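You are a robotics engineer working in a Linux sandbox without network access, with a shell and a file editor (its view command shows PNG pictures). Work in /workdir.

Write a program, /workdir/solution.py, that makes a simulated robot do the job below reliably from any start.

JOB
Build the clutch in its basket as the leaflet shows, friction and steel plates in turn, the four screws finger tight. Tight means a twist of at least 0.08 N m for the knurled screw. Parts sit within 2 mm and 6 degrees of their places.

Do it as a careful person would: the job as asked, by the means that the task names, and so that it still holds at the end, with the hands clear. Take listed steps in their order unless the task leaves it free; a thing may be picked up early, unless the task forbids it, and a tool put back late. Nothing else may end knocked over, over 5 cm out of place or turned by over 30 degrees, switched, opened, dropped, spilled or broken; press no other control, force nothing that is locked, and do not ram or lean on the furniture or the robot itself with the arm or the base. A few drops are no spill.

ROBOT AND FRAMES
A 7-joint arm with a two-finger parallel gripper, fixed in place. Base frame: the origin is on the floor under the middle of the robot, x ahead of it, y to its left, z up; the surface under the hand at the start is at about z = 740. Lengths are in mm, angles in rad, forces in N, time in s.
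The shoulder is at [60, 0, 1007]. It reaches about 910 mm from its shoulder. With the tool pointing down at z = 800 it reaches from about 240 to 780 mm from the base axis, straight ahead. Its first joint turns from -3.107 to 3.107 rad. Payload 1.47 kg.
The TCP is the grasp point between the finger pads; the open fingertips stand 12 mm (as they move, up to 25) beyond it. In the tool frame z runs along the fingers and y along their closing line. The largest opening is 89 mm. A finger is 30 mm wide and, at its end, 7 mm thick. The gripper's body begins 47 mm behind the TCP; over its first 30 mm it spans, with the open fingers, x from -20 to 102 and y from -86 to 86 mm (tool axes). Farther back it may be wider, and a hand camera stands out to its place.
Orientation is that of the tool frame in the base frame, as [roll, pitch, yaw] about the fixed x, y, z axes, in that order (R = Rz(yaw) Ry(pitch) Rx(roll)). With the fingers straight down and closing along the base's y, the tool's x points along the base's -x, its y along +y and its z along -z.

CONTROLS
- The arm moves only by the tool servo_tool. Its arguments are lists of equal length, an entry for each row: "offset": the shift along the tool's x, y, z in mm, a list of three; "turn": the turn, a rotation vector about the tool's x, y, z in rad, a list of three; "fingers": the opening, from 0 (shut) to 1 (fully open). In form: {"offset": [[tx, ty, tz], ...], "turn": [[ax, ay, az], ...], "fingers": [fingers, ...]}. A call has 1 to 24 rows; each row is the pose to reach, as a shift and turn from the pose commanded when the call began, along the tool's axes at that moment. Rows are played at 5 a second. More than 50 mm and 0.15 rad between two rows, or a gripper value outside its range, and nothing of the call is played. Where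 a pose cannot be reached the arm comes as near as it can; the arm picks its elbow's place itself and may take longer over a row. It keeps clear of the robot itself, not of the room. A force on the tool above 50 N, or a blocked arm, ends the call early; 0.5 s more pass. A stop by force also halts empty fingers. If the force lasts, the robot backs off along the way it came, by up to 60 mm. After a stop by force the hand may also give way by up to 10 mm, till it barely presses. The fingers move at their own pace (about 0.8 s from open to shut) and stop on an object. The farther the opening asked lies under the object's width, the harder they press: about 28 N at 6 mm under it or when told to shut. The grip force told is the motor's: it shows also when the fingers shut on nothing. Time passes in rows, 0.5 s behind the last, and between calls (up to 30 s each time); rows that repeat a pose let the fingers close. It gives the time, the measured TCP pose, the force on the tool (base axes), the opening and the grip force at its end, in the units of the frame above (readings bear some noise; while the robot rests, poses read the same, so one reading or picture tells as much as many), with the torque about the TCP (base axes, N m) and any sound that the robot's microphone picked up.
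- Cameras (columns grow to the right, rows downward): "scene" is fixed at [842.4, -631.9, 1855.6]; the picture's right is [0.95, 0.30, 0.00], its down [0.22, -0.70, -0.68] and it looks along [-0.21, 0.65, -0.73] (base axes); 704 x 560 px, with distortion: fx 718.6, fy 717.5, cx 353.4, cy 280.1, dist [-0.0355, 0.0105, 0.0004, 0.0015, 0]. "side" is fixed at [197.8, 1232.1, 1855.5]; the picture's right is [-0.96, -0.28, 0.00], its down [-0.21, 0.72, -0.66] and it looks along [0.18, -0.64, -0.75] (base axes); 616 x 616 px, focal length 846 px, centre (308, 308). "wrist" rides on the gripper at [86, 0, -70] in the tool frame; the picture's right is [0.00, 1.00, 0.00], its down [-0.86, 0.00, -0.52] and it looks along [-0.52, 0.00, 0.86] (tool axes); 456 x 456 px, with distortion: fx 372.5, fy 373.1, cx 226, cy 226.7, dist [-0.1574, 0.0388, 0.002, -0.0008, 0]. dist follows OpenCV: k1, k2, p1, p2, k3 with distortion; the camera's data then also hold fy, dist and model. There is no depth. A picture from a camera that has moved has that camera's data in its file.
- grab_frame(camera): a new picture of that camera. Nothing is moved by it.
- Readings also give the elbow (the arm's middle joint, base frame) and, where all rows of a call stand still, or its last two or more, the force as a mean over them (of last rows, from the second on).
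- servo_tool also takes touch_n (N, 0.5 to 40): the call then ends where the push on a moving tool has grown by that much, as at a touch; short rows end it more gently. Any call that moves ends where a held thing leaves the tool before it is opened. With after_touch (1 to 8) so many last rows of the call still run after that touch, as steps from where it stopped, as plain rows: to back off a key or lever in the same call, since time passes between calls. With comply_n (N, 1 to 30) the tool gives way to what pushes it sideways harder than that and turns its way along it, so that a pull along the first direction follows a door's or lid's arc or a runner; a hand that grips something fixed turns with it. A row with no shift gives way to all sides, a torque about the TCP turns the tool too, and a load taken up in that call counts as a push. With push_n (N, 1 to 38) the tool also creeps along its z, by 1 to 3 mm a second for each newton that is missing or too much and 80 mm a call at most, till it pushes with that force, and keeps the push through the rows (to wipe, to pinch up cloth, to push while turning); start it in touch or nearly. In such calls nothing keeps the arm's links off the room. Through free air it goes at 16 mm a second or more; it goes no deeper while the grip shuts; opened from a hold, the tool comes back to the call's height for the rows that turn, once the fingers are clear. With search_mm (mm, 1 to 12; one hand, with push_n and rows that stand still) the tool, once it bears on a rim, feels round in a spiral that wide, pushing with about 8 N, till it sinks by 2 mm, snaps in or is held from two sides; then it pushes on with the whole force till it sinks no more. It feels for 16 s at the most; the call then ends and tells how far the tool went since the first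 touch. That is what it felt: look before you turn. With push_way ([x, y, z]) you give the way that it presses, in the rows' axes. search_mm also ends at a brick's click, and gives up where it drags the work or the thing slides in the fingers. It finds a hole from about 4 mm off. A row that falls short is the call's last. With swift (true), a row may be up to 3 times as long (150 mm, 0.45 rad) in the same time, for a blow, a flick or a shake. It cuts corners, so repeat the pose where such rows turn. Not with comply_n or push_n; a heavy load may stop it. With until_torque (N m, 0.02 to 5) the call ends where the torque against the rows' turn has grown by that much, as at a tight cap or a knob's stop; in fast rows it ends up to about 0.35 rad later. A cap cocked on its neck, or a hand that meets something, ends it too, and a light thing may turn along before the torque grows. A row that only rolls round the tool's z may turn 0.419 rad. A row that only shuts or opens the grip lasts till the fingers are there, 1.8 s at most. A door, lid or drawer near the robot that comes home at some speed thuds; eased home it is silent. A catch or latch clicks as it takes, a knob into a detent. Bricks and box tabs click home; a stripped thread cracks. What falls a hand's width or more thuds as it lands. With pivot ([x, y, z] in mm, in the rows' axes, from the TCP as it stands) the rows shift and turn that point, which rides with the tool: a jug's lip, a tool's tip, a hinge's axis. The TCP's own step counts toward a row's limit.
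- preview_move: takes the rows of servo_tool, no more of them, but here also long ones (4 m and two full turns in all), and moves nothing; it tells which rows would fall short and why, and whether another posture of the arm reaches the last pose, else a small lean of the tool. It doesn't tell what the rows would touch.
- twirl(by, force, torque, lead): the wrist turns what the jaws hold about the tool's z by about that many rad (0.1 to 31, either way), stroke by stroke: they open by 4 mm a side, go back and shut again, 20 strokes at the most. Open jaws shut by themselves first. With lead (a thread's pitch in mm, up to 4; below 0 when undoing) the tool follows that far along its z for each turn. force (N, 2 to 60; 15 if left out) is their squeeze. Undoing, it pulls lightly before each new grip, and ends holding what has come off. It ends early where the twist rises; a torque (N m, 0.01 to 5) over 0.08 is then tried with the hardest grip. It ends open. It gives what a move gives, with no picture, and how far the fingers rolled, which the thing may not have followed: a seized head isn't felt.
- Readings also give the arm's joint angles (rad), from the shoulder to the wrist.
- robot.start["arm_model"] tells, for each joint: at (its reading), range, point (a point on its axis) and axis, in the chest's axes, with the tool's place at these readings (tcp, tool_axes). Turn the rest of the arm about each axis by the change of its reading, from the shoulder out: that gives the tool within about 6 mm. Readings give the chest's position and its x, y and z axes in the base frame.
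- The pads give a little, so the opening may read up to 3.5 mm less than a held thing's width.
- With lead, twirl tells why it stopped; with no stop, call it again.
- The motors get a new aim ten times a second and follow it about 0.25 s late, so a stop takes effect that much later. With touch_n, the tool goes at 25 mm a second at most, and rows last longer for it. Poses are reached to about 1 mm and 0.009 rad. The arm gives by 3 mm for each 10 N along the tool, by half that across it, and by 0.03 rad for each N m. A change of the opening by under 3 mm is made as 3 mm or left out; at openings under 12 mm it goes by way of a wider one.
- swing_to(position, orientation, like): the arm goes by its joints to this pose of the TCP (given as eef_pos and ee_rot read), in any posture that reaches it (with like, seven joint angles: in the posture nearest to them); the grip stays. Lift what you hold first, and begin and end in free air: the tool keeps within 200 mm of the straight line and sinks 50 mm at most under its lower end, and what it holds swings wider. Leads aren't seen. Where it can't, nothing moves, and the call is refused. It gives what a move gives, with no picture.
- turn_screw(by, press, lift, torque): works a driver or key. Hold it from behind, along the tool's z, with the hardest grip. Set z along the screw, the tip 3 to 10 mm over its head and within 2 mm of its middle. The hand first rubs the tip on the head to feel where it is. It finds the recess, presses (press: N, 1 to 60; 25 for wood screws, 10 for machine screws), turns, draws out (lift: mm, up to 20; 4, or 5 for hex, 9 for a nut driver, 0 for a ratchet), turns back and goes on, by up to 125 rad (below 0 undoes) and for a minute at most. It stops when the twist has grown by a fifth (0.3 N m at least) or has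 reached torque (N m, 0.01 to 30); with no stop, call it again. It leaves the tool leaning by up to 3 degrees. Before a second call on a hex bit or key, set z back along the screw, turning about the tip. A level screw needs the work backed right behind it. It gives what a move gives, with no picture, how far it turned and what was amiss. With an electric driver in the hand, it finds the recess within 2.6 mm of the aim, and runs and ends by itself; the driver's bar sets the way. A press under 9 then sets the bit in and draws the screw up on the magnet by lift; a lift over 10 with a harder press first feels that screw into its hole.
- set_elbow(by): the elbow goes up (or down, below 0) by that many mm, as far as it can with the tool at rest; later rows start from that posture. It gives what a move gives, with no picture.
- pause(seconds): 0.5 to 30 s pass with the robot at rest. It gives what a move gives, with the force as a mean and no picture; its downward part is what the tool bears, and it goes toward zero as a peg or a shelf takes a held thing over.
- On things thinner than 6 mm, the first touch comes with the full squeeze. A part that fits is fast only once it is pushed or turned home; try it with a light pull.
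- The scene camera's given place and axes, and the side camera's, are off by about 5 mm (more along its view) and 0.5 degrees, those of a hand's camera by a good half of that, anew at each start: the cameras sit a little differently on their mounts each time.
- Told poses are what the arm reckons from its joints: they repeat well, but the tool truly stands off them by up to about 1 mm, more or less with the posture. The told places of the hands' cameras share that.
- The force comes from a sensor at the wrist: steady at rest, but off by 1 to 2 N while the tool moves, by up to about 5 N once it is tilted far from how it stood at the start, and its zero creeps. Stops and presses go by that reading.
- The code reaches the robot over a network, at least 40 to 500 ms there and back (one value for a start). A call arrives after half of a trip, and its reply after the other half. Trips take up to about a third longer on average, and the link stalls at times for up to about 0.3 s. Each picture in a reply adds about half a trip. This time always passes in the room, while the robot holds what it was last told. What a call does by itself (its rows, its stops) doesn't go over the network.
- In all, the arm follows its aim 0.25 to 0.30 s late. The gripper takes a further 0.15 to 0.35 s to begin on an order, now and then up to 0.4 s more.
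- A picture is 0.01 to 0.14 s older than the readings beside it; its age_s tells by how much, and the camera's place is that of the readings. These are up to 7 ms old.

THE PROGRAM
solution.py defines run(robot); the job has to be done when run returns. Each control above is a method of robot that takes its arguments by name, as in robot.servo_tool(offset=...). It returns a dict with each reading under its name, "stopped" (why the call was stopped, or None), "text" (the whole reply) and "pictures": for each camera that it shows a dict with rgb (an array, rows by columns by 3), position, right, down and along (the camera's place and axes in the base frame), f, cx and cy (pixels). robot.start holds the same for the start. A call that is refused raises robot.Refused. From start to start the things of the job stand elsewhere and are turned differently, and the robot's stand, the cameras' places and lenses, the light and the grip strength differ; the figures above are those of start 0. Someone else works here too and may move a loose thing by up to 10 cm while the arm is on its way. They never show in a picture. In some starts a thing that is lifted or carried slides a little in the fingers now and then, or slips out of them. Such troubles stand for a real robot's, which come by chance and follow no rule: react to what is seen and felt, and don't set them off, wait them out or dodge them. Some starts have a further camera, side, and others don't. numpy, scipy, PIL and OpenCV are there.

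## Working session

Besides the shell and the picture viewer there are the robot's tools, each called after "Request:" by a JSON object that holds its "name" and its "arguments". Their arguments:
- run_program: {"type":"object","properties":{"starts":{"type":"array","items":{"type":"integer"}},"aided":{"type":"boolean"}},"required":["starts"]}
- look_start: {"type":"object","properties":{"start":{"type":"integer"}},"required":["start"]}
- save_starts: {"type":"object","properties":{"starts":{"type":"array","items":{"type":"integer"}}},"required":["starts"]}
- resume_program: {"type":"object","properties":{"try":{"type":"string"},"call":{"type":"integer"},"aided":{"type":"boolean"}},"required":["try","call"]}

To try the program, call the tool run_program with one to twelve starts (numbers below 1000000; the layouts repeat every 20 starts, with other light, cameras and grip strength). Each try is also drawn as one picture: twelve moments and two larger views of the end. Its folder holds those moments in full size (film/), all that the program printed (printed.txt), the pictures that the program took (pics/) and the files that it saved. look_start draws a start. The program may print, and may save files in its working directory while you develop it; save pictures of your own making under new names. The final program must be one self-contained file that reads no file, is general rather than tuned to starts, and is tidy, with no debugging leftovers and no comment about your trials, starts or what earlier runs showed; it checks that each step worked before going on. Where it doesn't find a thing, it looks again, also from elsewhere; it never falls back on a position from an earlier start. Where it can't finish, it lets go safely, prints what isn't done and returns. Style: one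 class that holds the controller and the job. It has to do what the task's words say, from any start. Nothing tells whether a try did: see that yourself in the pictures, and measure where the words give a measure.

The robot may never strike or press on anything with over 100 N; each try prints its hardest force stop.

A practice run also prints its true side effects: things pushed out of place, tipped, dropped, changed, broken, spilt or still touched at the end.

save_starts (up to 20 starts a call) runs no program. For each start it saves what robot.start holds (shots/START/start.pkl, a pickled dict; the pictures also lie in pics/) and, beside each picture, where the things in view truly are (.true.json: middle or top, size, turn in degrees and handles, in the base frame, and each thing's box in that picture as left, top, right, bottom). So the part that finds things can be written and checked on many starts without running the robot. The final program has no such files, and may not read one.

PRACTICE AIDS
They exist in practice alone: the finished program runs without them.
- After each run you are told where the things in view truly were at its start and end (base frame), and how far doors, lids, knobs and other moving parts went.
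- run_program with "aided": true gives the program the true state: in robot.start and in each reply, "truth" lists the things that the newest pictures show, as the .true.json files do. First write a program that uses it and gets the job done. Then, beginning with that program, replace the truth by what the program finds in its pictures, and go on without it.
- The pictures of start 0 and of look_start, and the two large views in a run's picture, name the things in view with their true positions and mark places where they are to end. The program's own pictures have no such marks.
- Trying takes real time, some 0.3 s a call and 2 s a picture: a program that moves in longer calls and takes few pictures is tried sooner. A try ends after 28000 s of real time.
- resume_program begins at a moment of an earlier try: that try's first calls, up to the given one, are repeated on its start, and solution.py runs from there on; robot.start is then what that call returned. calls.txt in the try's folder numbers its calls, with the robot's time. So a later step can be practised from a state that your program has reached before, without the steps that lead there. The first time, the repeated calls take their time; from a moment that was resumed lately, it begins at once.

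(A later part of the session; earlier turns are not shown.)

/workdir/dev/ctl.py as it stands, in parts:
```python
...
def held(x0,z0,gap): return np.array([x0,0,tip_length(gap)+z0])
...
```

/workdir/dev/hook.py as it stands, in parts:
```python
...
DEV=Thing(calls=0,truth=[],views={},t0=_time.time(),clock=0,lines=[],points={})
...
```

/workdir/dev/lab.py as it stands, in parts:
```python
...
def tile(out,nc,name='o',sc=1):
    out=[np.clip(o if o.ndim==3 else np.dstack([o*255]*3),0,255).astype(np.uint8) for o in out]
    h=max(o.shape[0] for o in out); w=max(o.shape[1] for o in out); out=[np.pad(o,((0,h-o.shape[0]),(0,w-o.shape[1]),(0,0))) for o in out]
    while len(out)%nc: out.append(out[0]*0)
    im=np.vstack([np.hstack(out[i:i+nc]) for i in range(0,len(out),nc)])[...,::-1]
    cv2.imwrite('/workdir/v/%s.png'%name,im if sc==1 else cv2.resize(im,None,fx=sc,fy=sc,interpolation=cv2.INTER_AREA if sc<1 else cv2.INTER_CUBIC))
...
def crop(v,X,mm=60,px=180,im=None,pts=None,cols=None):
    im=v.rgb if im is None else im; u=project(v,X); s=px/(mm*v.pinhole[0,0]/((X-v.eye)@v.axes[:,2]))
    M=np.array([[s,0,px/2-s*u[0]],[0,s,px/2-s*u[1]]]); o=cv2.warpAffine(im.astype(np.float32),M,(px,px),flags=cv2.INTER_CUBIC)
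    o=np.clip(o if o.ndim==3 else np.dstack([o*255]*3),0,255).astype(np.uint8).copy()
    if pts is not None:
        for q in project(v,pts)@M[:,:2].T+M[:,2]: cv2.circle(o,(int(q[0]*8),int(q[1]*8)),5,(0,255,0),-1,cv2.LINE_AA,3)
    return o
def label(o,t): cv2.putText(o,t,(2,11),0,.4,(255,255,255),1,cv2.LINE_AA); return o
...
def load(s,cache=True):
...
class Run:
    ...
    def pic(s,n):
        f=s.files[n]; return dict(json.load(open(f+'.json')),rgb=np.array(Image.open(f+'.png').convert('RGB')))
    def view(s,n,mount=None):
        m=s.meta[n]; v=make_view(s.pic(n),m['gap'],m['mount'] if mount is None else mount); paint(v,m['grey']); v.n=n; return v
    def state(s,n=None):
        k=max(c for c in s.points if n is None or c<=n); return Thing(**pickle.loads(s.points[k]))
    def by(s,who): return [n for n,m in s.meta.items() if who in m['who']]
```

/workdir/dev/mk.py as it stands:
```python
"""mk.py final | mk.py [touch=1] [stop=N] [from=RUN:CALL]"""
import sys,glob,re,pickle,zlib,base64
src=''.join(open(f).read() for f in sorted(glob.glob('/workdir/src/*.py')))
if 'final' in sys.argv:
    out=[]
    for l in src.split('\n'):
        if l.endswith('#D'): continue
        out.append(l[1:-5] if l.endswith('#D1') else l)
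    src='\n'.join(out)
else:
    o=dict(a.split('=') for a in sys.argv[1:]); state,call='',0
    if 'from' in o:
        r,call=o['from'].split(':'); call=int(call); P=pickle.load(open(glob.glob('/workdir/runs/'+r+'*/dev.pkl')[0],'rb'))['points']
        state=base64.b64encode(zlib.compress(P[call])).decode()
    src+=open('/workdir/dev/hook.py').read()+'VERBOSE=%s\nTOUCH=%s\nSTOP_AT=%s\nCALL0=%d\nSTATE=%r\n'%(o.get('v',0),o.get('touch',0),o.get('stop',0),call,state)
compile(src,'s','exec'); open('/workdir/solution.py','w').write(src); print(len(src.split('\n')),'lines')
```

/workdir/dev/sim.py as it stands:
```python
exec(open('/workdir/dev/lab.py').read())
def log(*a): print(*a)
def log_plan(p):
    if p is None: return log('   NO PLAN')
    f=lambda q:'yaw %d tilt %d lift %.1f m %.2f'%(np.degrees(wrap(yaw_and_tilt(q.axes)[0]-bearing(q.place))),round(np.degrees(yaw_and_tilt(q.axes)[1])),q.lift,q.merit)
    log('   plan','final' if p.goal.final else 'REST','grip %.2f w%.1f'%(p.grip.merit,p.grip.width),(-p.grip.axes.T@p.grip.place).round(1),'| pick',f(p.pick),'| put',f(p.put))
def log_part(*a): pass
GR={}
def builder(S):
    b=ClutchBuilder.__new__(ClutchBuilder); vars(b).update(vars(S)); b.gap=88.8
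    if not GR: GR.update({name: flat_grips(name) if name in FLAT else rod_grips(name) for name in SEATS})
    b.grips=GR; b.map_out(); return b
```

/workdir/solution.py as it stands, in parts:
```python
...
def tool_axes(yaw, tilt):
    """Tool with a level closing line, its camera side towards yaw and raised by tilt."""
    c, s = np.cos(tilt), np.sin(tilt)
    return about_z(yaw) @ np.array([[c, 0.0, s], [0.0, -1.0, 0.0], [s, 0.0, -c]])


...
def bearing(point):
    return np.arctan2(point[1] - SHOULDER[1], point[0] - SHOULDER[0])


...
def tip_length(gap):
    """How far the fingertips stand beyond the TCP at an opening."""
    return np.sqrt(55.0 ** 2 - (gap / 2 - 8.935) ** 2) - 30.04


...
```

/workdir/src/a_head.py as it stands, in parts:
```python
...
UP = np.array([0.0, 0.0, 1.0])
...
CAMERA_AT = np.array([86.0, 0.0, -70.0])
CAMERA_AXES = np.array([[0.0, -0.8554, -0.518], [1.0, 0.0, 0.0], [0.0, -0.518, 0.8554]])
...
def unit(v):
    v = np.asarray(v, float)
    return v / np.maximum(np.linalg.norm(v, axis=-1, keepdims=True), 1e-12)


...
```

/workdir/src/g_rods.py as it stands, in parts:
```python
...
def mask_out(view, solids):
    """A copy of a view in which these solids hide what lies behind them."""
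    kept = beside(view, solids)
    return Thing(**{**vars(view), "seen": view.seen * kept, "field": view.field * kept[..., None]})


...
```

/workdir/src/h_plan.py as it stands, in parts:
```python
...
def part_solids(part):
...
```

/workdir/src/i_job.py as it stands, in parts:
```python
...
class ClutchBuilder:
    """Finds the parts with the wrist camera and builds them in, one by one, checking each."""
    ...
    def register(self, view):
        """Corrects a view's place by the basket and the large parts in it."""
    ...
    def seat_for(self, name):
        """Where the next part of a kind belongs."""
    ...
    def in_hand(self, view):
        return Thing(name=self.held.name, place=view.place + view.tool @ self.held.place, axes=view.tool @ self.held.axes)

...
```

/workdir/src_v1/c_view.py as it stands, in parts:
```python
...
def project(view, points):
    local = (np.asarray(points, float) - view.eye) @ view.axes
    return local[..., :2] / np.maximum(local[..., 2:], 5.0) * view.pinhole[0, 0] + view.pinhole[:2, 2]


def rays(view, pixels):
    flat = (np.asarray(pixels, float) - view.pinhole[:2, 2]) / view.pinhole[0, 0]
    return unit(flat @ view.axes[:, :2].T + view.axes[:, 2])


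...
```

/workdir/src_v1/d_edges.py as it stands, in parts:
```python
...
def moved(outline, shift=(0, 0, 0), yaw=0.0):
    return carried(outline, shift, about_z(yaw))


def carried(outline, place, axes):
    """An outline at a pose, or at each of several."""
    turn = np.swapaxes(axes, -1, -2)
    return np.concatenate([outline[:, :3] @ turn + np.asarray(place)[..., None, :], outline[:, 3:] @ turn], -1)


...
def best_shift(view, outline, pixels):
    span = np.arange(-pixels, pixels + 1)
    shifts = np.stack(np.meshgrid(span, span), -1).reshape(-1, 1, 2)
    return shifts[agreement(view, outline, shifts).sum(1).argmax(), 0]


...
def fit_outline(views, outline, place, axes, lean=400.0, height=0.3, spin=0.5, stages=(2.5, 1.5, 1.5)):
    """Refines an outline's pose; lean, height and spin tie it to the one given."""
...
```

```bash
cd /workdir && cat > /tmp/a.py <<'E'
exec(open('/workdir/dev/sim.py').read())
R=Run('028_start43'); out=[]
I=R.by('inspect'); print(I)
for last,h in ((855,95),(870,95),(927,89.5),(967,89.5),(1899,89.5),(1663,95)):
    ns=[n for n in I if n<=last][-2:]; b=builder(R.state(last-1)); 
    S=b.built[-1].place if h<95 else b.seat_for('screw').place
    P=np.r_[S[:2],b.table+h]
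    for n in ns:
        v=b.register(R.view(n)); out.append(label(crop(v,P+8*UP,44,240,pts=carried(CROWNS['screw'],P,np.eye(3))[:,:3]),'%d %.0f'%(n,np.degrees(np.arccos(unit(v.eye-P)[2])))))
tile(out,4)
E
python3 /tmp/a.py
```

```text
[189, 192, 229, 232, 267, 270, 307, 310, 345, 348, 387, 390, 427, 430, 464, 467, 505, 508, 551, 554, 587, 590, 626, 629, 673, 677, 717, 720, 758, 761, 805, 808, 852, 855, 867, 870, 921, 927, 961, 967, 1403, 1406, 1478, 1484, 1660, 1663, 1675, 1678, 1729, 1732, 1842, 1845, 1896, 1899, 1930, 1933, 1963, 1966]
   reg [ 1.07 -0.2   0.87] -0.2 0.47
   reg [ 0.07  0.06 -0.55] -0.0 0.71
   reg [ 0.01  0.19 -0.3 ] -0.01 0.72
   reg [-0.3   2.16  0.88] -0.0 0.71
   reg [ 0.98 -0.29  0.82] -0.38 0.47
   reg [0.47 1.38 0.45] -0.46 0.45
   reg [ 1.38 -0.12  1.77] -0.08 0.61
   reg [0.43 1.69 0.02] -0.6 0.38
   reg [ 1.3   0.13 -0.08] 0.06 0.33
   reg [ 0.36 -1.08 -0.2 ] 0.17 0.54
   reg [ 0.97 -0.46 -0.37] 0.18 0.54
   reg [0.32 0.85 0.81] -0.02 0.34
```

View /workdir/v/o.png

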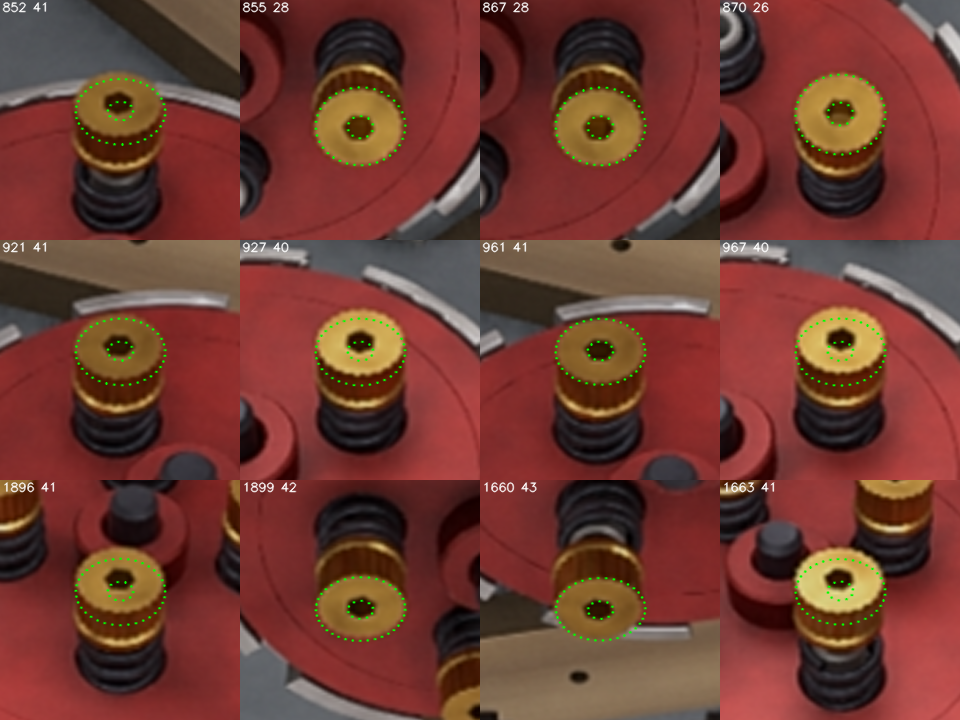

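```bash
cd /workdir && cat src/e_parts.py | sed -n 1,88p; head -3 runs/028_start43/log.txt; for s in 40 43 44 26 27 28; do echo $s; grep " reg " runs/028_start$s/log.txt | awk '{print $NF}' | sort -n | awk '{a[NR]=$1} END{print a[1],a[int(NR*.05)+1],a[int(NR*.25)],a[int(NR/2)],a[NR],NR}'; done
```

```text
# ---------------------------------------------------------------- the parts' shapes, z from their foot

RIVETS = np.vstack([around(moved(arc(3.75, 45, 16), (42, 0, 0)), 6, rad(30)), arc(4.1, 64.9, 16)])
WALL = around(np.vstack([arc(r, 76.5, 6, rad(22.5), rad(30)) for r in (58.4, 62.2)]
                        + [segment((58, y, 76.5), (62, y, 76.5), 2) for y in (6.9, -6.9)]), 8)
BASE = np.vstack([rectangle(75, 75, 10, 8), around(moved(arc(6.2, 15, 8), (63, 63, 0)), 4)])
POST_TOPS = around(moved(np.vstack([arc(4.8, 42, 12), arc(3.1, 42, 8)]), (27, 0, 0)), 4, rad(45))
CUPS = around(moved(arc(8.9, 20, 16), (27, 0, 0)), 4, rad(45))


def flat_kind(outline, fold, radius, height, rim, colour, band, foot, count):
    """A flat part: rim is a level and the radii of circles there, band the radii that bear its colour."""
    return Thing(outline=np.vstack(outline), fold=fold, radius=radius, height=height, rim=rim,
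                 colour=colour, band=band, foot=foot, count=count)


FLAT = {
    "washer": flat_kind([arc(18.9, 3, 32), arc(11.1, 3, 24)], 0, 19, 3, (3, (11.1, 18.9)), "brass", (13, 17), 17, 1),
    "hub": flat_kind([arc(56.1, 4), arc(38.9, 24.5), toothed(45.6, 43.1, 9.3, 24.5, 12), POST_TOPS],
                     4, 56.5, 42, (24.5, (38.9, 44.5)), "plain", (8, 50), 0, 1),
    "friction plate": flat_kind([arc(46.1, 3, 64), toothed(57.3, 62.5, 12.4, 3, 8)],
                                8, 62.5, 3, (3, (46.1, 57.3)), "wood", (49, 55), 16, 4),
    "steel plate": flat_kind([arc(56.5, 2, 64), toothed(46.3, 43.6, 8.6, 2, 12)],
                             12, 56.5, 2, (2, (45.5, 56.5)), "plain", (49, 54), 16, 3),
    "bearing": flat_kind([arc(11.9, 5, 28), arc(5.65, 5, 16)], 0, 12, 5, (5, (5.65, 11.9)), "plain", (7, 10.5), 27, 1),
    "pressure plate": flat_kind([arc(56.3, 20), CUPS, arc(11.7, 30, 16), arc(6.4, 30, 12)],
                                4, 56.5, 30, (20, (56.3,)), "red", (38, 53), 6, 1),
}


def paint(view, grey):
    """Adds maps (0 to 1) of the materials to a view; grey is the table's colour."""
    logs = np.log(blur(view.rgb, 0.9) + 6) - np.log(grey + 6).astype(np.float32)
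    red, blue, light = logs[..., 0] - logs[..., 1], logs[..., 2] - logs[..., 1], logs.mean(2)
    view.light = light
    view.plain = ramp(np.hypot(red, blue), 0.2, 0.1)
    view.metal = view.plain * ramp(light, 0.1, 0.3)
    steel = ramp(red + blue, 0.025, 0.08) * ramp(blue, -0.03, 0.01) * ramp(light, 0.1, -0.1)
    dark = ramp(cv2.morphologyEx(light, cv2.MORPH_CLOSE, np.ones((51, 51))) - light, 0.25, 0.5)
    steel = np.maximum(steel, dark * ramp(red, -0.03, 0.0) * ramp(blue, -0.12, -0.04) * ramp(light, -0.2, -0.4))
    view.steel = shrink(grow(blur(steel, 0.7), 4), 4)
    view.red = ramp(red, 0.55, 0.8) * ramp(blue, -0.4, -0.25)
    view.wood = ramp(red, 0.08, 0.16) * ramp(blue, -0.12, -0.22)
    view.brass = ramp(red + blue, -0.25, -0.4) * ramp(red, 0.0, 0.1)


def table_grey(view):
    """The commonest colour among the dull ones."""
    rgb = view.rgb[view.seen > 0]
    dull = rgb[(np.ptp(rgb, axis=1) < 0.27 * rgb.max(1)) & (rgb.max(1) > 40)]
    counts, edges = np.histogram(dull.mean(1), np.arange(30, 230, 10))
    level = edges[np.convolve(counts, [1, 2, 1], "same").argmax()] + 5
    return np.median(dull[abs(dull.mean(1) - level) < 15], axis=0)


def spot_basket(view, table):
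    """Rough place of the basket: the best round wall of its size with a dark base about it."""
    chart = make_chart(view.eye + view.axes[:, 2] * (view.eye[2] - table), 450, 1.5)
    bright = band_mean(mosaic([view], "metal", chart, table + 60), chart, 15, 38)
    walls = ring_map([view], chart, table + 76.5, (58.4, 62.2)) * ramp(bright, 0.2, 0.5)
    return [np.r_[place, table] for place, _ in peaks_of(walls, chart, 0.25, 50, 3)]


def calibrate(views, place):
    """Fits the basket's pose and the camera's mount together; returns both and the match."""
    rim = moved(np.vstack([arc(58.4, 76.5), arc(62.2, 76.5), arc(4.1, 64.9, 16)]), place)
    shifts = [best_shift(view, rim, 24) for view in views]
    whole = np.vstack([RIVETS, WALL, BASE])
    yaws = np.arange(0, np.pi, rad(1.5))
    turns = np.array([moved(whole, place, yaw) for yaw in yaws])
    yaw = yaws[sum(agreement(view, turns, shift).sum(1) for view, shift in zip(views, shifts)).argmax()]
    first, tie, results = np.r_[place, yaw, np.zeros(6)], np.r_[0, 0, 0.05, 0, [0.2] * 3, [0.1] * 3], []

    def placed(outline, state):
        for view in views:
            set_mount(view, state[4:])
        return moved(outline, state[:3], state[3])

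    for lead, turn in ((RIVETS, 0), (RIVETS, np.pi / 2), (whole, 0)):
        state = first + turn * np.eye(10)[3]
        for outline, pixels, within in ((lead, 22, 3), (lead, 5, 2), (whole, 0, 3), (whole, 0, 2), (whole, 0, 1.5)):
            now = placed(outline, state)
            hits = [edge_hits(view, now, within, best_shift(view, now, pixels)) for view in views]
            state = least_squares(lambda s: np.r_[edge_misses(views, placed(outline, s), hits), (s - first) * tie],
                                  state, loss="soft_l1", f_scale=0.4, x_scale="jac", max_nfev=20).x
        results.append((state[:4], state[4:], match(views, placed(whole, state))))
    return max(results, key=lambda result: result[2])
  15 basket [587.1  361.35 739.81   0.78] [ 5.27 -0.89 -9.18 -2.89  1.26  4.96] 0.78
  26 touch -2.04 [-2.3, -1.5, 4.9]
  58 survey 10 4 namespace(place=array([557.33, 624.67]), yaw=0.7247961566107092)
40
0.0 0.3 0.58 0.65 0.76 83
43
0.17 0.32 0.53 0.62 0.79 94
44
0.24 0.31 0.57 0.66 0.77 80
26
0.25 0.31 0.55 0.65 0.8 82
27
0.14 0.34 0.57 0.66 0.78 80
28
0.0 0.31 0.6 0.65 0.78 71
```

```bash
cd /workdir && cat > /tmp/a.py <<'E'
exec(open('/workdir/dev/sim.py').read())
R=Run('028_start43'); out=[]
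for n in (852,1896,1663,967):
    b=builder(R.state(n-1)); v=b.register(R.view(n))
    outlines = [carried(np.vstack([WALL, BASE]), b.basket.place, b.basket.axes)]
    for part in b.built:
        if part.name in ("hub", "pressure plate"):
            outlines.append(carried(POST_TOPS if part.name == "hub" else FLAT[part.name].outline, part.place, part.axes))
    o=v.rgb.clip(0,255).astype(np.uint8).copy()
    for q in project(v,np.vstack(outlines)[:,:3]): cv2.circle(o,(int(q[0]*8),int(q[1]*8)),5,(0,255,0),-1,cv2.LINE_AA,3)
    out.append(label(o,str(n)))
tile(out,2)
E
python3 /tmp/a.py
```

```text
   reg [ 1.07 -0.2   0.87] -0.2 0.47
   reg [ 1.3   0.13 -0.08] 0.06 0.33
   reg [0.32 0.85 0.81] -0.02 0.34
   reg [0.43 1.69 0.02] -0.6 0.38
```

View /workdir/v/o.png

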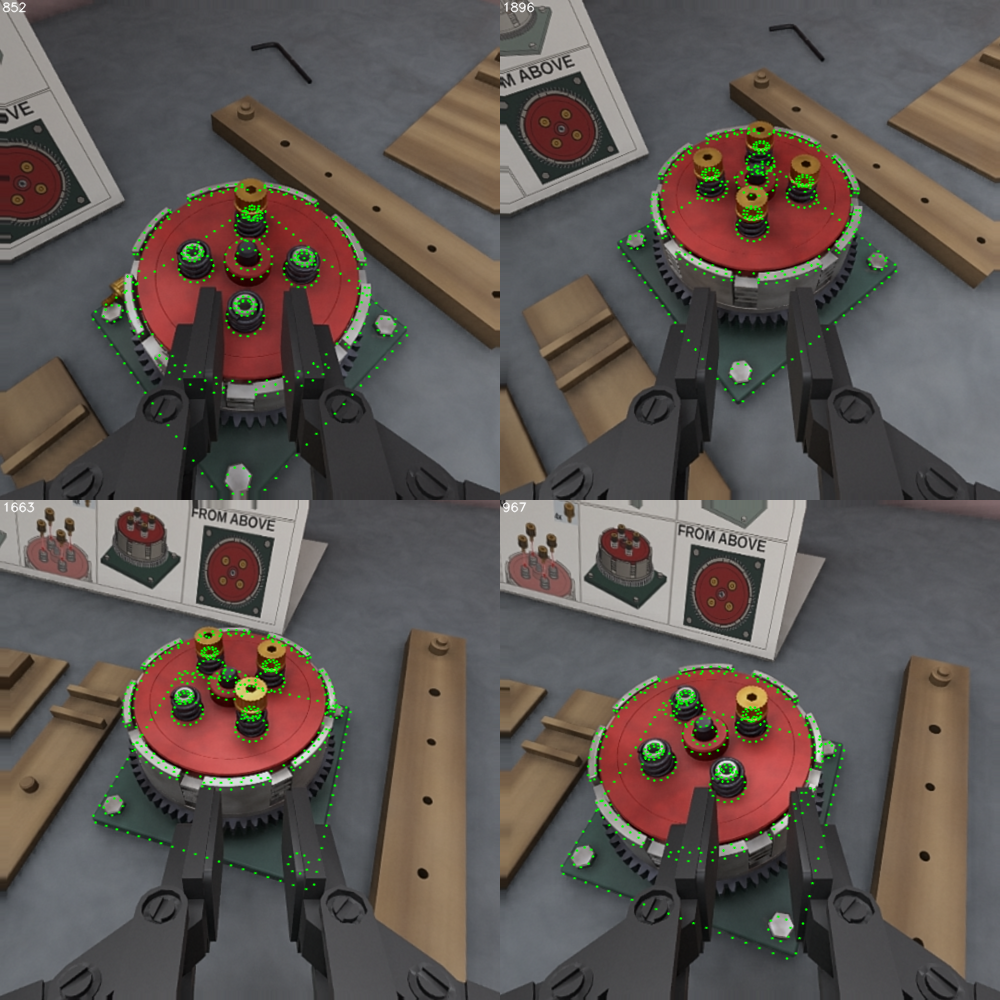

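```bash
cd /workdir && cat > /tmp/a.py <<'E'
exec(open('/workdir/dev/sim.py').read())
def log(*a): pass
res=[]
for s in (43,40,28,27):
  R=Run('028_start%d'%s)
  ns=[n for n,m in R.meta.items() if ('study_basket' in m['who'] or 'reach_screw' in m['who'][:2] or 'put' in m['who'][:2]) and n>min(R.points)]
  for n in ns:
    b=builder(R.state(n-1)); b.held=R.meta[n]['held']; view=R.view(n)
    if np.linalg.norm((view.place-b.basket.place)[:2])>140: continue
    outlines = [carried(np.vstack([WALL, BASE]), b.basket.place, b.basket.axes)]
    for part in b.built:
        if part.name in ("hub", "pressure plate"):
            outlines.append(carried(POST_TOPS if part.name == "hub" else FLAT[part.name].outline, part.place, part.axes))
    centre = b.basket.place + 76 * UP
    hiding = [np.vstack(part_solids(b.in_hand(view)))] if b.held else []
    v=mask_out(view,hiding); O=np.vstack(outlines)
    f=lambda c,st:fit_outline([v], moved(O, -centre), c, np.eye(3), lean=1e4, height=0.5, spin=50, stages=st)
    a=f(centre,(4,2,1.5)); sh=best_shift(v,O,9)
    c=view.eye+np.linalg.norm(centre-view.eye)*rays(view,project(view,centre)+sh)
    g=f(c,(3,2,1.5))
    res.append((s,n,a.match,g.match))
    if abs(a.match-g.match)>.04 or g.match<.45: print(s,n,R.meta[n]['who'][:2],b.held and b.held.name,(a.place-centre).round(1),round(a.match,2),sh,(g.place-centre).round(1),round(g.match,2))
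r=np.array(res); print(len(r),np.percentile(r[:,2:],[5,10,25,50],axis=0))
E
time python3 /tmp/a.py
```

```text
43 253 ['put', 'carry'] friction plate [ 0.1  0.1 -0.8] 0.32 [ 0 -1] [ 0.2  0.2 -0.5] 0.33
43 293 ['put', 'carry'] steel plate [ 0.1  0.5 -0.9] 0.41 [ 0 -2] [ 0.1  0.5 -0.9] 0.41
43 334 ['put', 'carry'] friction plate [ 0.  -0.1 -0.2] 0.35 [0 0] [ 0.  -0.1 -0.2] 0.35
43 373 ['put', 'carry'] steel plate [-0.4  0.1 -0.3] 0.4 [ 0 -1] [-0.4  0.  -0.4] 0.41
43 413 ['put', 'carry'] friction plate [ 0.2 -0.3 -0.7] 0.32 [0 0] [ 0.2 -0.3 -0.8] 0.32
43 456 ['put', 'carry'] steel plate [ 0.4  1.6 -0.8] 0.17 [-1 -4] [ 0.4  1.6 -0.8] 0.17
43 493 ['put', 'carry'] friction plate [-0.6  0.2 -1.1] 0.33 [-1 -1] [-0.2  0.2 -0.8] 0.32
43 612 ['put', 'carry'] pressure plate [ 0.5  0.8 -0.8] 0.26 [ 0 -2] [ 0.5  0.8 -0.8] 0.26
43 656 ['put', 'carry'] spring [0.  0.2 0.5] 0.36 [-1  3] [-0.9  1.7  0.7] 0.5
43 852 ['study', 'study_basket'] None [ 1.1 -0.2  0.9] 0.47 [-1 -5] [2.  0.2 1.8] 0.66
43 921 ['study', 'study_basket'] None [ 1.  -0.3  0.8] 0.47 [-1 -4] [ 2.  -0.8  1.4] 0.61
43 927 ['study', 'study_basket'] None [0.5 1.4 0.5] 0.45 [ 0 -5] [1.1 2.2 1.5] 0.66
43 967 ['study', 'study_basket'] None [0.4 1.7 0. ] 0.38 [ 0 -6] [1.  2.8 1.5] 0.67
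43 996 ['put', 'carry'] screw [ 0.1  0.3 -1.4] 0.06 [ 0 -2] [ 0.1  0.3 -1.4] 0.06
43 1383 ['put', 'carry'] screw [ 0.3 -0.7  0.2] 0.23 [-2 -5] [ 1.4 -0.2  2.7] 0.4
43 1643 ['put', 'carry'] screw [0.3 0.5 1.3] 0.27 [-2 -6] [1.  2.8 2. ] 0.54
43 1663 ['study', 'study_basket'] None [0.3 0.9 0.8] 0.34 [ 0 -5] [1.3 2.7 1.3] 0.61
43 1896 ['study', 'study_basket'] None [ 1.3  0.1 -0.1] 0.33 [ 0 -5] [2.3 0.6 1.7] 0.56
43 1930 ['study', 'study_basket'] None [ 1.3  0.2 -0. ] 0.33 [ 0 -5] [2.4 0.6 1.7] 0.56
43 1963 ['study', 'study_basket'] None [ 1.3  0.2 -0.1] 0.33 [ 0 -5] [2.4 0.6 1.7] 0.56
40 361 ['put', 'carry'] friction plate [-0.3 -0.2 -0.6] 0.31 [0 0] [-0.3 -0.1 -0.3] 0.31
40 399 ['put', 'carry'] steel plate [ 0.2 -0.3 -1. ] 0.34 [ 0 -1] [ 0.1 -0.1 -0.7] 0.35
40 440 ['put', 'carry'] friction plate [ 0.2 -0.2 -0.7] 0.31 [ 0 -1] [ 0.2 -0.1 -0.7] 0.31
40 478 ['put', 'carry'] steel plate [-0.  -0.6 -0.2] 0.39 [1 2] [-0.1 -0.6 -0.2] 0.39
40 517 ['put', 'carry'] friction plate [ 0.  -0.3 -1.2] 0.32 [ 0 -1] [ 0.1 -0.2 -1. ] 0.32
40 560 ['put', 'carry'] steel plate [0. 0. 0.] 0.0 [-9 -9] [1.5 4.7 0.6] 0.0
40 601 ['put', 'carry'] friction plate [ 0.1  0.1 -0.5] 0.3 [ 0 -1] [ 0.1  0.2 -0.3] 0.3
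40 728 ['put', 'carry'] pressure plate [ 0.3  0.1 -0.6] 0.24 [ 0 -1] [ 0.3  0.1 -0.6] 0.24
40 974 ['put', 'carry'] spring [-0.7 -0.2  0.2] 0.4 [2 0] [-1.1  0.1  0.7] 0.4
40 1117 ['put', 'carry'] screw [ 0.3 -0.1 -1.4] 0.03 [ 0 -3] [ 1.  -0.2  0.4] 0.03
40 1149 ['put', 'carry'] screw [ 0.3  0.7 -1.4] 0.29 [1 1] [ 0.3  0.6 -1.4] 0.29
40 1265 ['put', 'carry'] screw [ 0.1  0.3 -1.4] 0.04 [-4  2] [ 0.3  0.1 -0.8] 0.04
40 1303 ['put', 'carry'] screw [ 0.  -0.3  0. ] 0.28 [1 0] [ 0.2 -0.5 -0.3] 0.29
40 1484 ['put', 'carry'] screw [ 0.5  0.1 -1.8] 0.05 [3 0] [ 0.5  0.4 -1. ] 0.04
40 1515 ['put', 'carry'] screw [ 0.8 -0.4 -0.2] 0.35 [2 0] [ 0.8 -0.4 -0.1] 0.35
28 260 ['put', 'carry'] friction plate [-0.2 -0.  -0.3] 0.33 [ 0 -1] [-0.1 -0.  -0.3] 0.33
28 300 ['put', 'carry'] steel plate [-0.1 -0.2 -1.1] 0.33 [0 0] [-0.1 -0.2 -1.1] 0.33
28 339 ['put', 'carry'] friction plate [ 0.2 -0.6 -0.7] 0.29 [ 1 -1] [ 0.3 -0.3 -0.5] 0.29
28 378 ['put', 'carry'] steel plate [-0.1 -0.4 -0.3] 0.41 [0 2] [-0.1 -0.4 -0.3] 0.41
28 420 ['put', 'carry'] friction plate [ 0.2 -0.1 -0.7] 0.35 [ 1 -1] [ 0.3 -0.1 -0.5] 0.35
28 465 ['put', 'carry'] steel plate [0. 0. 0.] 0.0 [-9 -9] [1.4 4.8 0.5] 0.0
28 500 ['put', 'carry'] friction plate [ 0.1 -0.4 -1. ] 0.33 [ 1 -1] [ 0.2 -0.2 -0.8] 0.32
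28 619 ['put', 'carry'] pressure plate [-0.1 -0.5 -0.9] 0.26 [1 1] [-0.1 -0.4 -0.9] 0.26
28 859 ['put', 'carry'] spring [ 0.4  0.3 -0.6] 0.34 [0 0] [ 0.4  0.3 -0.6] 0.34
28 908 ['put', 'carry'] screw [0.4 0.  0.9] 0.06 [-4  3] [0.3 0.  0.4] 0.06
28 943 ['put', 'carry'] screw [ 0.2 -0.3 -0.9] 0.32 [0 2] [ 0.2 -0.4 -0.8] 0.32
28 1078 ['put', 'carry'] screw [0.6 0.1 0.7] 0.03 [ 0 -2] [ 0.8 -0.2  0.7] 0.04
28 1338 ['put', 'carry'] screw [-0.8 -0.   0.4] 0.31 [0 1] [-0.8 -0.   0.4] 0.31
27 375 ['put', 'carry'] friction plate [-0.4  0.  -0.5] 0.34 [0 1] [-0.4  0.  -0.5] 0.34
27 413 ['put', 'carry'] steel plate [-0.2  0.1 -0.6] 0.38 [0 0] [-0.2  0.1 -0.6] 0.38
27 453 ['put', 'carry'] friction plate [ 0.1 -0.2 -0.1] 0.35 [ 1 -1] [ 0.  -0.2 -0. ] 0.35
27 493 ['put', 'carry'] steel plate [ 0.1 -0.3 -0.4] 0.43 [1 0] [ 0.1 -0.3 -0.4] 0.43
27 537 ['put', 'carry'] friction plate [-0.1  0.1 -0.6] 0.32 [0 0] [-0.1  0.1 -0.3] 0.33
27 578 ['put', 'carry'] steel plate [-0.3 -0.1 -1. ] 0.14 [-1  0] [-0.3 -0.2 -1. ] 0.14
27 618 ['put', 'carry'] friction plate [-0.3  0.  -0.2] 0.34 [0 0] [-0.3 -0.  -0.2] 0.34
27 740 ['put', 'carry'] pressure plate [-0.  -0.3 -0.9] 0.19 [0 0] [-0.  -0.3 -0.9] 0.19
27 969 ['put', 'carry'] screw [ 0.1  0.5 -0.6] 0.07 [-1 -1] [ 0.1  0.5 -0.7] 0.07
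27 1532 ['put', 'carry'] screw [ 0.1  0.5 -0.2] 0.43 [ 0 -1] [ 0.1  0.4 -0.2] 0.43
335 [[0.28 0.29]
 [0.33 0.34]
 [0.56 0.57]
 [0.65 0.65]]
real	1m9.509s
user	1m9.017s
sys	0m2.062s
```

```bash
cd /workdir && for d in runs/02[2-8]_*; do echo $d $(grep -m1 " basket " $d/log.txt | cut -c13-) $(grep -m1 " touch " $d/log.txt| cut -c6-) "| seat dz:" $(grep "seat " $d/log.txt | grep true-est | sed 's/.*true-est \[//; s/\].*//' | awk '{s+=$3;n++} END{if(n)print s/n,n}'); done 2>/dev/null
```

```text
runs/022_start20 | seat dz:
runs/023_start20 | seat dz:
runs/024_start20 [587.78 360.01 738.66 0.78] [-5.3 -1.94 5.03 -7.44 -3.72 2.66] 0.97 touch 0.4 [0.1, 0.5, 1.9] | seat dz: 0.728571 7
runs/024_start21 [550.95 254.35 739.9 0.78] [ 1.65 -1.65 -2.29 3.77 -2.47 -3.06] 0.97 touch 0.07 [0.1, 0.2, 2.1] | seat dz: 0.36 15
runs/024_start22 [480.48 324.73 739.34 0.78] [ 0.34 3.77 2.48 -2.31 3.07 6. ] 0.97 touch 0.47 [-0.5, -0.5, 2.9] | seat dz: 0.133333 12
runs/024_start23 [587.27 361.52 739.34 0.79] [-5.21 -1.88 1.59 1.27 0.33 -6.87] 0.97 touch 0.5 [-0.4, -0.4, 2.4] | seat dz: 1.60625 16
runs/024_start24 [550.15 396.8 737.63 0.76] [-0.26 0.86 4.11 -7.18 -4.77 21.82] 0.48 | seat dz:
runs/024_start25 [623.37 254.42 739.59 0.78] [ 3.09 0.67 -2.71 -2.76 -6.19 8.65] 0.97 touch 0.74 [0.0, -0.1, 2.1] | seat dz: -0.315385 13
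runs/025_start20 | seat dz:
runs/026_start20 | seat dz:
runs/027_start20 | seat dz: -2.4 2
runs/028_start26 [443.81 432.38 739.16 0.79] [-0.07 2.99 -1.47 2.86 3.1 7.05] 0.78 touch 0.01 [-0.3, -0.2, 1.9] | seat dz: 0.99375 16
runs/028_start27 [621.13 254.97 739.52 0.78] [-0.26 -1.44 -1.94 -3.41 3.08 1.82] 0.8 touch 0.72 [-0.4, -0.1, 2.1] | seat dz: -0.05 16
runs/028_start28 [586.81 360.93 739.3 0.79] [ 6.09 0.55 0.02 6.26 -3.78 -5.61] 0.78 touch 0.68 [-0.1, 0.1, 2.1] | seat dz: -0.0375 16
runs/028_start40 [587.52 359.77 739.94 0.79] [ 2.52 1.5 -1.26 1.07 -1.5 -0.54] 0.76 touch 0.07 [-0.1, -0.1, 1.9] | seat dz: 1.04118 17
runs/028_start43 [587.1 361.35 739.81 0.78] [ 5.27 -0.89 -9.18 -2.89 1.26 4.96] 0.78 touch -2.04 [-2.3, -1.5, 4.9] | seat dz: 1.975 16
runs/028_start44 [549.58 395.73 739.16 0.78] [-3.99 3.51 0.5 1.38 2.38 1.78] 0.78 touch 0.81 [0.2, 0.3, 2.4] | seat dz: 0.075 16
```

```bash
cd /workdir && ls runs/028_start43 | head -20; sed -n 14,30p runs/028_start43/calls.txt | cut -c1-260; echo; sed -n 14,30p runs/028_start40/calls.txt | cut -c1-260
```

```text
calls.txt
dev.pkl
film
film.png
log.txt
pics
printed.txt
solution.py
14 19.6 s pause
15 19.7 s grab_frame
16 23.3 s swing_to
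17 25.3 s servo_tool
18 26.4 s pause
19 26.5 s grab_frame
20 27.6 s servo_tool
21 28.6 s servo_tool
22 29.6 s servo_tool
23 32.0 s servo_tool
24 33.0 s servo_tool
25 35.0 s servo_tool
26 36.0 s servo_tool
27 37.2 s servo_tool
28 39.0 s servo_tool
29 41.7 s swing_to
30 42.8 s pause

14 20.8 s pause
15 20.9 s grab_frame
16 24.5 s swing_to
17 26.7 s servo_tool
18 27.8 s pause
19 27.9 s grab_frame
20 29.0 s servo_tool
21 30.0 s servo_tool
22 31.0 s servo_tool
23 33.5 s servo_tool
24 34.6 s servo_tool
25 35.6 s servo_tool
26 36.6 s servo_tool
27 38.5 s servo_tool
28 39.8 s servo_tool
29 41.2 s servo_tool
30 42.2 s servo_tool
```

```bash
cd /workdir && python3 dev/mk.py v=1 && cat >> solution.py <<'E'
def _s(b):
    axes=tool_axes(bearing(b.basket.place),0); p=b.basket.place+(65+tip_length(3))*UP
    print('\n'.join(DEV.lines[-14:]))
    raise RuntimeError('x')
ClutchBuilder.survey=_s
E
```

```text
1862 lines
```

Request:
{"name": "run_program", "arguments": {"starts": [43,23], "aided": true}}

```text
start 43: the program ran to its end; ended at 44 s after 31 calls; force stops 0; side effects: none; picture: runs/031_start43/film.png
truly, at the start (base frame, mm): thrust washer middle [503.0, 458.0, 758.0], turned -45.0 degrees; clutch hub middle [463.0, 222.0, 761.0], turned -171.0 degrees; friction plate middle [196.0, 507.0, 757.0], turned -22.0 degrees; steel plate middle [666.0, 32.0, 757.0], turned -40.0 degrees; friction plate middle [301.0, 406.0, 757.0], turned -18.0 degrees; steel plate middle [777.0, -63.0, 757.0], turned -33.0 degrees; friction plate middle [305.0, 619.0, 757.0], turned -14.0 degrees; steel plate middle [878.0, 56.0, 757.0], turned -26.0 degrees; friction plate middle [410.0, 518.0, 757.0], turned -10.0 degrees; push pin middle [726.0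, 415.0, 763.0], turned 92.0 degrees; thrust bearing middle [794.0, 373.0, 769.0], turned -46.0 degrees; pressure plate middle [767.0, 151.0, 761.0], turned -35.0 degrees; clutch spring middle [468.0, 328.0, 749.0], turned -87.0 degrees; clutch spring middle [664.0, 429.0, 755.0], turned -159.0 degrees; clutch spring middle [390.0, 312.0, 763.0], turned -12.0 degrees; clutch spring middle [512.0, 415.0, 753.0], turned -150.0 degrees
truly, at the end (base frame, mm): thrust washer middle [503.0, 458.0, 758.0], turned -45.0 degrees; clutch hub middle [463.0, 222.0, 761.0], turned -171.0 degrees; friction plate middle [196.0, 507.0, 757.0], turned -22.0 degrees; steel plate middle [666.0, 32.0, 757.0], turned -40.0 degrees; friction plate middle [301.0, 406.0, 757.0], turned -18.0 degrees; steel plate middle [777.0, -63.0, 757.0], turned -33.0 degrees; friction plate middle [305.0, 619.0, 757.0], turned -14.0 degrees; steel plate middle [878.0, 56.0, 757.0], turned -26.0 degrees; friction plate middle [410.0, 518.0, 757.0], turned -10.0 degrees; push pin middle [726.0, 415.0, 763.0], turned 92.0 degrees; thrust bearing middle [794.0, 373.0, 769.0], turned -46.0 degrees; pressure plate middle [767.0, 151.0, 761.0], turned -35.0 degrees; clutch spring middle [468.0, 328.0, 749.0], turned -87.0 degrees; clutch spring middle [664.0, 429.0, 755.0], turned -159.0 degrees; clutch spring middle [390.0, 312.0, 763.0], turned -12.0 degrees; clutch spring middle [512.0, 415.0, 753.0], turned -150.0 degrees
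  17       > servo 2 [0. 0. 0.] [587.4, 361.7, 878.6] [-0.1, 0.0, -0.1] 2.4 
  18       > pause 0  [587.3, 361.7, 878.6] [-0.1, 0.0, -0.1] 2.4 
  20       > servo 2 [-0.4  1.   0. ] [587.7, 360.9, 878.8] [0.0, 0.0, -0.1] 2.4 
  21       > servo 8 [-0.2  0.1 39.5] [587.3, 360.3, 839.5] [0.0, 0.0, -0.1] 2.4 
  22       > servo 2 [ 0.4 -0.1 -0. ] [587.3, 360.3, 839.6] [-0.1, 0.1, -0.1] 2.4 
  23       > servo 2 [ 0.4 -0.1  0.1] [588.3, 361.3, 839.3] [0.4, 0.4, -0.2] 2.4 
  24       > servo 2 [-1.   0.1 -0.2] [587.2, 360.1, 839.2] [-0.1, -0.1, -0.1] 2.4 
  25       > servo 7 [ 0.5 -0.3 11.9] [587.4, 360.0, 829.8] [-0.4, -0.2, 0.9] 2.4 stopped in row 7: the force on the tool changed by
  26       > servo 3 [ 0.5 -0.4  2.5] [587.9, 360.8, 830.0] [-0.1, -0.2, 0.4] 2.4 stopped in row 3: the force on the tool changed by
  27       > servo 3 [-0.4 -0.1  2.7] [588.0, 360.9, 830.1] [-0.3, -0.1, 0.2] 2.4 stopped in row 3: the force on the tool changed by
  28       > servo 2 [-0. -0.  1.] [588.2, 360.9, 830.0] [-0.1, -0.1, 1.8] 2.4 
  28 touch -1.33 [-0.1, -0.1, 1.8]
  29       > servo 3 [  0.1   0.  -45. ] [587.5, 360.8, 873.9] [-0.1, -0.1, -0.4] 2.4 
  30       > servo 2 [0. 0. 0.] [587.6, 360.7, 873.8] [-0.1, -0.1, -0.4] 88.3 
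Not finished: x. Not built in: washer, hub, friction plate, steel plate, friction plate, steel plate, friction plate, steel plate, friction plate, pin, bearing, pressure plate, spring, spring, spring, spring, screw, screw, screw, screw. Screws not tight: 4.
calls 31 clock 44.0 real 38 built 0 surveys 0

start 23: the program ran to its end; ended at 54 s after 33 calls; force stops 0; side effects: none; picture: runs/031_start23/film.png
truly, at the start (base frame, mm): thrust washer middle [503.0, 458.0, 758.0], turned -45.0 degrees; clutch hub middle [463.0, 222.0, 761.0], turned -171.0 degrees; friction plate middle [196.0, 507.0, 757.0], turned -22.0 degrees; steel plate middle [666.0, 32.0, 757.0], turned -40.0 degrees; friction plate middle [301.0, 406.0, 757.0], turned -18.0 degrees; steel plate middle [777.0, -63.0, 757.0], turned -33.0 degrees; friction plate middle [305.0, 619.0, 757.0], turned -14.0 degrees; steel plate middle [878.0, 56.0, 757.0], turned -26.0 degrees; friction plate middle [410.0, 518.0, 757.0], turned -10.0 degrees; push pin middle [726.0, 415.0, 763.0], turned 92.0 degrees; thrust bearing middle [794.0, 373.0, 769.0], turned -46.0 degrees; pressure plate middle [767.0, 151.0, 761.0], turned -35.0 degrees; clutch spring middle [468.0, 328.0, 749.0], turned -87.0 degrees; clutch spring middle [664.0, 429.0, 755.0], turned -159.0 degrees; clutch spring middle [390.0, 312.0, 763.0], turned -12.0 degrees; clutch spring middle [512.0, 415.0, 753.0], turned -150.0 degrees
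truly, at the end (base frame, mm): thrust washer middle [503.0, 458.0, 758.0], turned -45.0 degrees; clutch hub middle [463.0, 222.0, 761.0], turned -171.0 degrees; friction plate middle [196.0, 507.0, 757.0], turned -22.0 degrees; steel plate middle [666.0, 32.0, 757.0], turned -40.0 degrees; friction plate middle [301.0, 406.0, 757.0], turned -18.0 degrees; steel plate middle [777.0, -63.0, 757.0], turned -33.0 degrees; friction plate middle [305.0, 619.0, 757.0], turned -14.0 degrees; steel plate middle [878.0, 56.0, 757.0], turned -26.0 degrees; friction plate middle [410.0, 518.0, 757.0], turned -10.0 degrees; push pin middle [726.0, 415.0, 763.0], turned 92.0 degrees; thrust bearing middle [794.0, 373.0, 769.0], turned -46.0 degrees; pressure plate middle [767.0, 151.0, 761.0], turned -35.0 degrees; clutch spring middle [468.0, 328.0, 749.0], turned -87.0 degrees; clutch spring middle [664.0, 429.0, 755.0], turned -159.0 degrees; clutch spring middle [390.0, 312.0, 763.0], turned -12.0 degrees; clutch spring middle [512.0, 415.0, 753.0], turned -150.0 degrees
  20       > servo 2 [-1.3  0.3 -0. ] [586.3, 360.4, 879.2] [-0.2, -0.2, 0.4] 3.0 
  21       > servo 2 [-0.1 -0.4 -0. ] [586.3, 360.4, 879.4] [-0.4, -0.2, 0.3] 3.0 
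  22       > servo 2 [-0.1 -0.4  0.2] [585.8, 361.3, 878.9] [-0.2, -0.1, 0.3] 3.0 
  23       > servo 8 [-0.1  0.5 41.1] [585.9, 360.2, 838.1] [-0.2, 0.1, 0.5] 3.0 
  24       > servo 2 [ 0.4 -0.3  0. ] [585.7, 360.1, 838.2] [-0.2, -0.1, 0.3] 3.0 
  25       > servo 2 [ 0.6 -0.3  0.1] [586.7, 361.8, 838.3] [-0.1, -0.1, 0.2] 3.0 
  26       > servo 2 [-1.2  0.5  0.2] [585.7, 360.2, 838.2] [-0.2, -0.2, 0.3] 3.0 
  27       > servo 8 [ 0.4 -0.2 12.4] [586.3, 360.3, 829.9] [-0.6, -0.2, 0.7] 3.0 stopped in row 8: the force on the tool changed by
  28       > servo 4 [-0.  -0.5  4.1] [586.5, 360.3, 829.9] [-0.4, -0.2, 0.7] 3.0 stopped in row 4: the force on the tool changed by
  29       > servo 4 [-0.2 -0.6  4.1] [586.6, 360.2, 829.9] [-0.5, -0.1, 0.8] 3.0 stopped in row 4: the force on the tool changed by
  30       > servo 2 [-0.  0.  1.] [586.8, 360.3, 829.9] [-0.3, -0.1, 2.3] 3.0 
  30 touch 0.06 [-0.3, -0.1, 2.3]
  31       > servo 3 [  0.1  -0.1 -45. ] [586.5, 360.6, 873.8] [-0.3, -0.1, 0.2] 3.0 
  32       > servo 2 [0. 0. 0.] [586.6, 360.2, 873.9] [-0.2, -0.1, 0.1] 88.8 
Not finished: x. Not built in: washer, hub, friction plate, steel plate, friction plate, steel plate, friction plate, steel plate, friction plate, pin, bearing, pressure plate, spring, spring, spring, spring, screw, screw, screw, screw. Screws not tight: 4.
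calls 33 clock 53.7 real 45 built 0 surveys 0
```

```bash
cd /workdir && cat > /tmp/a.py <<'E'
exec(open('/workdir/dev/sim.py').read())
for s in (43,40,28,27):
  R=Run('028_start%d'%s); D=[];W=[]
  for n in list(R.meta)[:120:3]:
    p=R.pic(n); l,_,r=np.linalg.svd(np.column_stack([p['right'],p['down'],p['along']])); tool=l@r@CAMERA_AXES.T
    d=np.array(p['position'])-tool@CAMERA_AT-R.meta[n]['told']; D.append(tool.T@d); W.append(d)
  print(s,np.mean(D,0),np.std(D,0),np.mean(W,0),np.std(W,0))
E
time python3 /tmp/a.py
```

```text
43 [-0.54 -0.51  2.8 ] [0.58 0.72 0.34] [ 0.44  1.34 -2.5 ] [0.69 0.78 0.26]
40 [0.21 0.46 0.32] [0.52 0.55 0.24] [ 0.62 -0.59 -0.3 ] [0.25 0.23 0.21]
28 [0.71 0.08 0.65] [0.41 0.6  0.32] [ 0.93  0.69 -0.24] [0.29 0.23 0.19]
27 [-0.02 -0.49  0.2 ] [0.42 0.59 0.29] [-0.74  0.32 -0.26] [0.25 0.26 0.22]
real	0m2.677s
user	0m2.650s
sys	0m0.109s
```

```bash
cd /workdir && cat > /tmp/a.py <<'E'
exec(open('/workdir/dev/sim.py').read())
for s in (43,40,28,27,26,44):
  R=Run('028_start%d'%s); A=[];W=[];P=[]
  for n in list(R.meta):
    p=R.pic(n); l,_,r=np.linalg.svd(np.column_stack([p['right'],p['down'],p['along']])); tool=l@r@CAMERA_AXES.T
    d=np.array(p['position'])-tool@CAMERA_AT-R.meta[n]['told']; A.append(np.c_[np.eye(3),tool]); W.append(d); P.append(R.meta[n]['told'])
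  A=np.vstack(A);W=np.hstack(W); x=np.linalg.lstsq(A,W,rcond=None)[0]; print(s,x,(W-A@x).reshape(-1,3).std(0))
  if s==43: print(np.c_[np.array(P),W.reshape(-1,3)][:14])
E
time python3 /tmp/a.py; python3 - <<'E'
import pickle,glob,numpy as np
np.set_printoptions(precision=2,suppress=True)
from scipy.spatial.transform import Rotation
for f in sorted(glob.glob('/workdir/shots/*/start.pkl'))[:12]:
    s=pickle.load(open(f,'rb')); p=s['pictures']['wrist']; R=Rotation.from_euler('xyz',s['ee_rot']).as_matrix()
    print(f.split('/')[-2],R.T@(np.array(p['position'])-s['eef_pos']),R.T@np.array(p['along']),R.T@np.array(p['right']))
E
```

```text
43 [ 0.23  1.17 -0.37 -0.92 -0.1   2.23] [0.15 0.16 0.15]
[[ 518.6   297.5  1185.6     0.33    1.65   -2.6 ]
 [ 529.    320.5   889.6     0.49    1.5    -2.8 ]
 [ 585.1   359.1   890.1    -0.07    2.25   -2.46]
 [ 585.    358.8   920.5    -0.58    0.9    -2.62]
 [ 584.9   358.8   889.6     0.95    0.4    -2.75]
 [ 586.8   361.1   879.4    -0.49    1.     -2.57]
 [ 201.9   486.9   993.5     0.56    1.45   -2.87]
 [ 328.6   358.3   993.1     0.36    1.39   -2.75]
 [ 452.9   230.7   993.6     0.64    1.31   -2.72]
 [ 579.7   102.    993.      0.32    1.31   -2.82]
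 [ 705.8   -26.5   993.      0.5     1.56   -2.8 ]
 [ 818.9   107.8   993.3     0.48    1.73   -2.69]
 [ 721.9   241.3   993.6     0.44    1.43   -2.71]
 [ 597.    369.6   992.8     0.38    1.54   -2.72]]
40 [ 0.46 -0.75 -0.26  0.33 -0.06  0.14] [0.14 0.17 0.16]
28 [ 0.74  0.57 -0.25  0.34  0.06  0.16] [0.16 0.16 0.17]
27 [-0.86  0.15 -0.25  0.32 -0.09  0.14] [0.16 0.16 0.15]
26 [-0.63  0.39 -0.22  0.33 -0.02  0.25] [0.16 0.16 0.22]
44 [-1.19 -0.42 -0.38  0.32 -0.04  0.07] [0.15 0.15 0.14]
0 [ 86.     0.88 -69.9 ] [-0.52 -0.    0.86] [0. 1. 0.]
1 [ 85.5   -0.43 -69.7 ] [-0.52 -0.    0.86] [-0.  1.  0.]
10 [ 87.06  -0.85 -69.68] [-0.52 -0.    0.86] [0. 1. 0.]
11 [ 86.8   -0.82 -69.7 ] [-0.52 -0.    0.86] [-0.  1.  0.]
12 [ 86.6   -1.08 -69.8 ] [-0.52  0.    0.86] [ 0.  1. -0.]
13 [ 85.8    0.89 -69.5 ] [-0.52 -0.    0.86] [-0.  1.  0.]
14 [ 85.64  -0.85 -69.43] [-0.52  0.    0.86] [-0.  1. -0.]
15 [ 87.1    0.82 -69.6 ] [-0.52 -0.    0.86] [0. 1. 0.]
16 [ 85.6    0.78 -69.4 ] [-0.52 -0.    0.86] [0. 1. 0.]
17 [ 86.86   0.39 -69.97] [-0.52 -0.    0.86] [-0.  1.  0.]
18 [ 87.1   -0.08 -69.5 ] [-0.52  0.    0.86] [ 0.  1. -0.]
19 [ 85.9    0.49 -70.1 ] [-0.52  0.    0.86] [-0.  1. -0.]
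real	0m18.770s
user	0m17.489s
sys	0m0.546s
```

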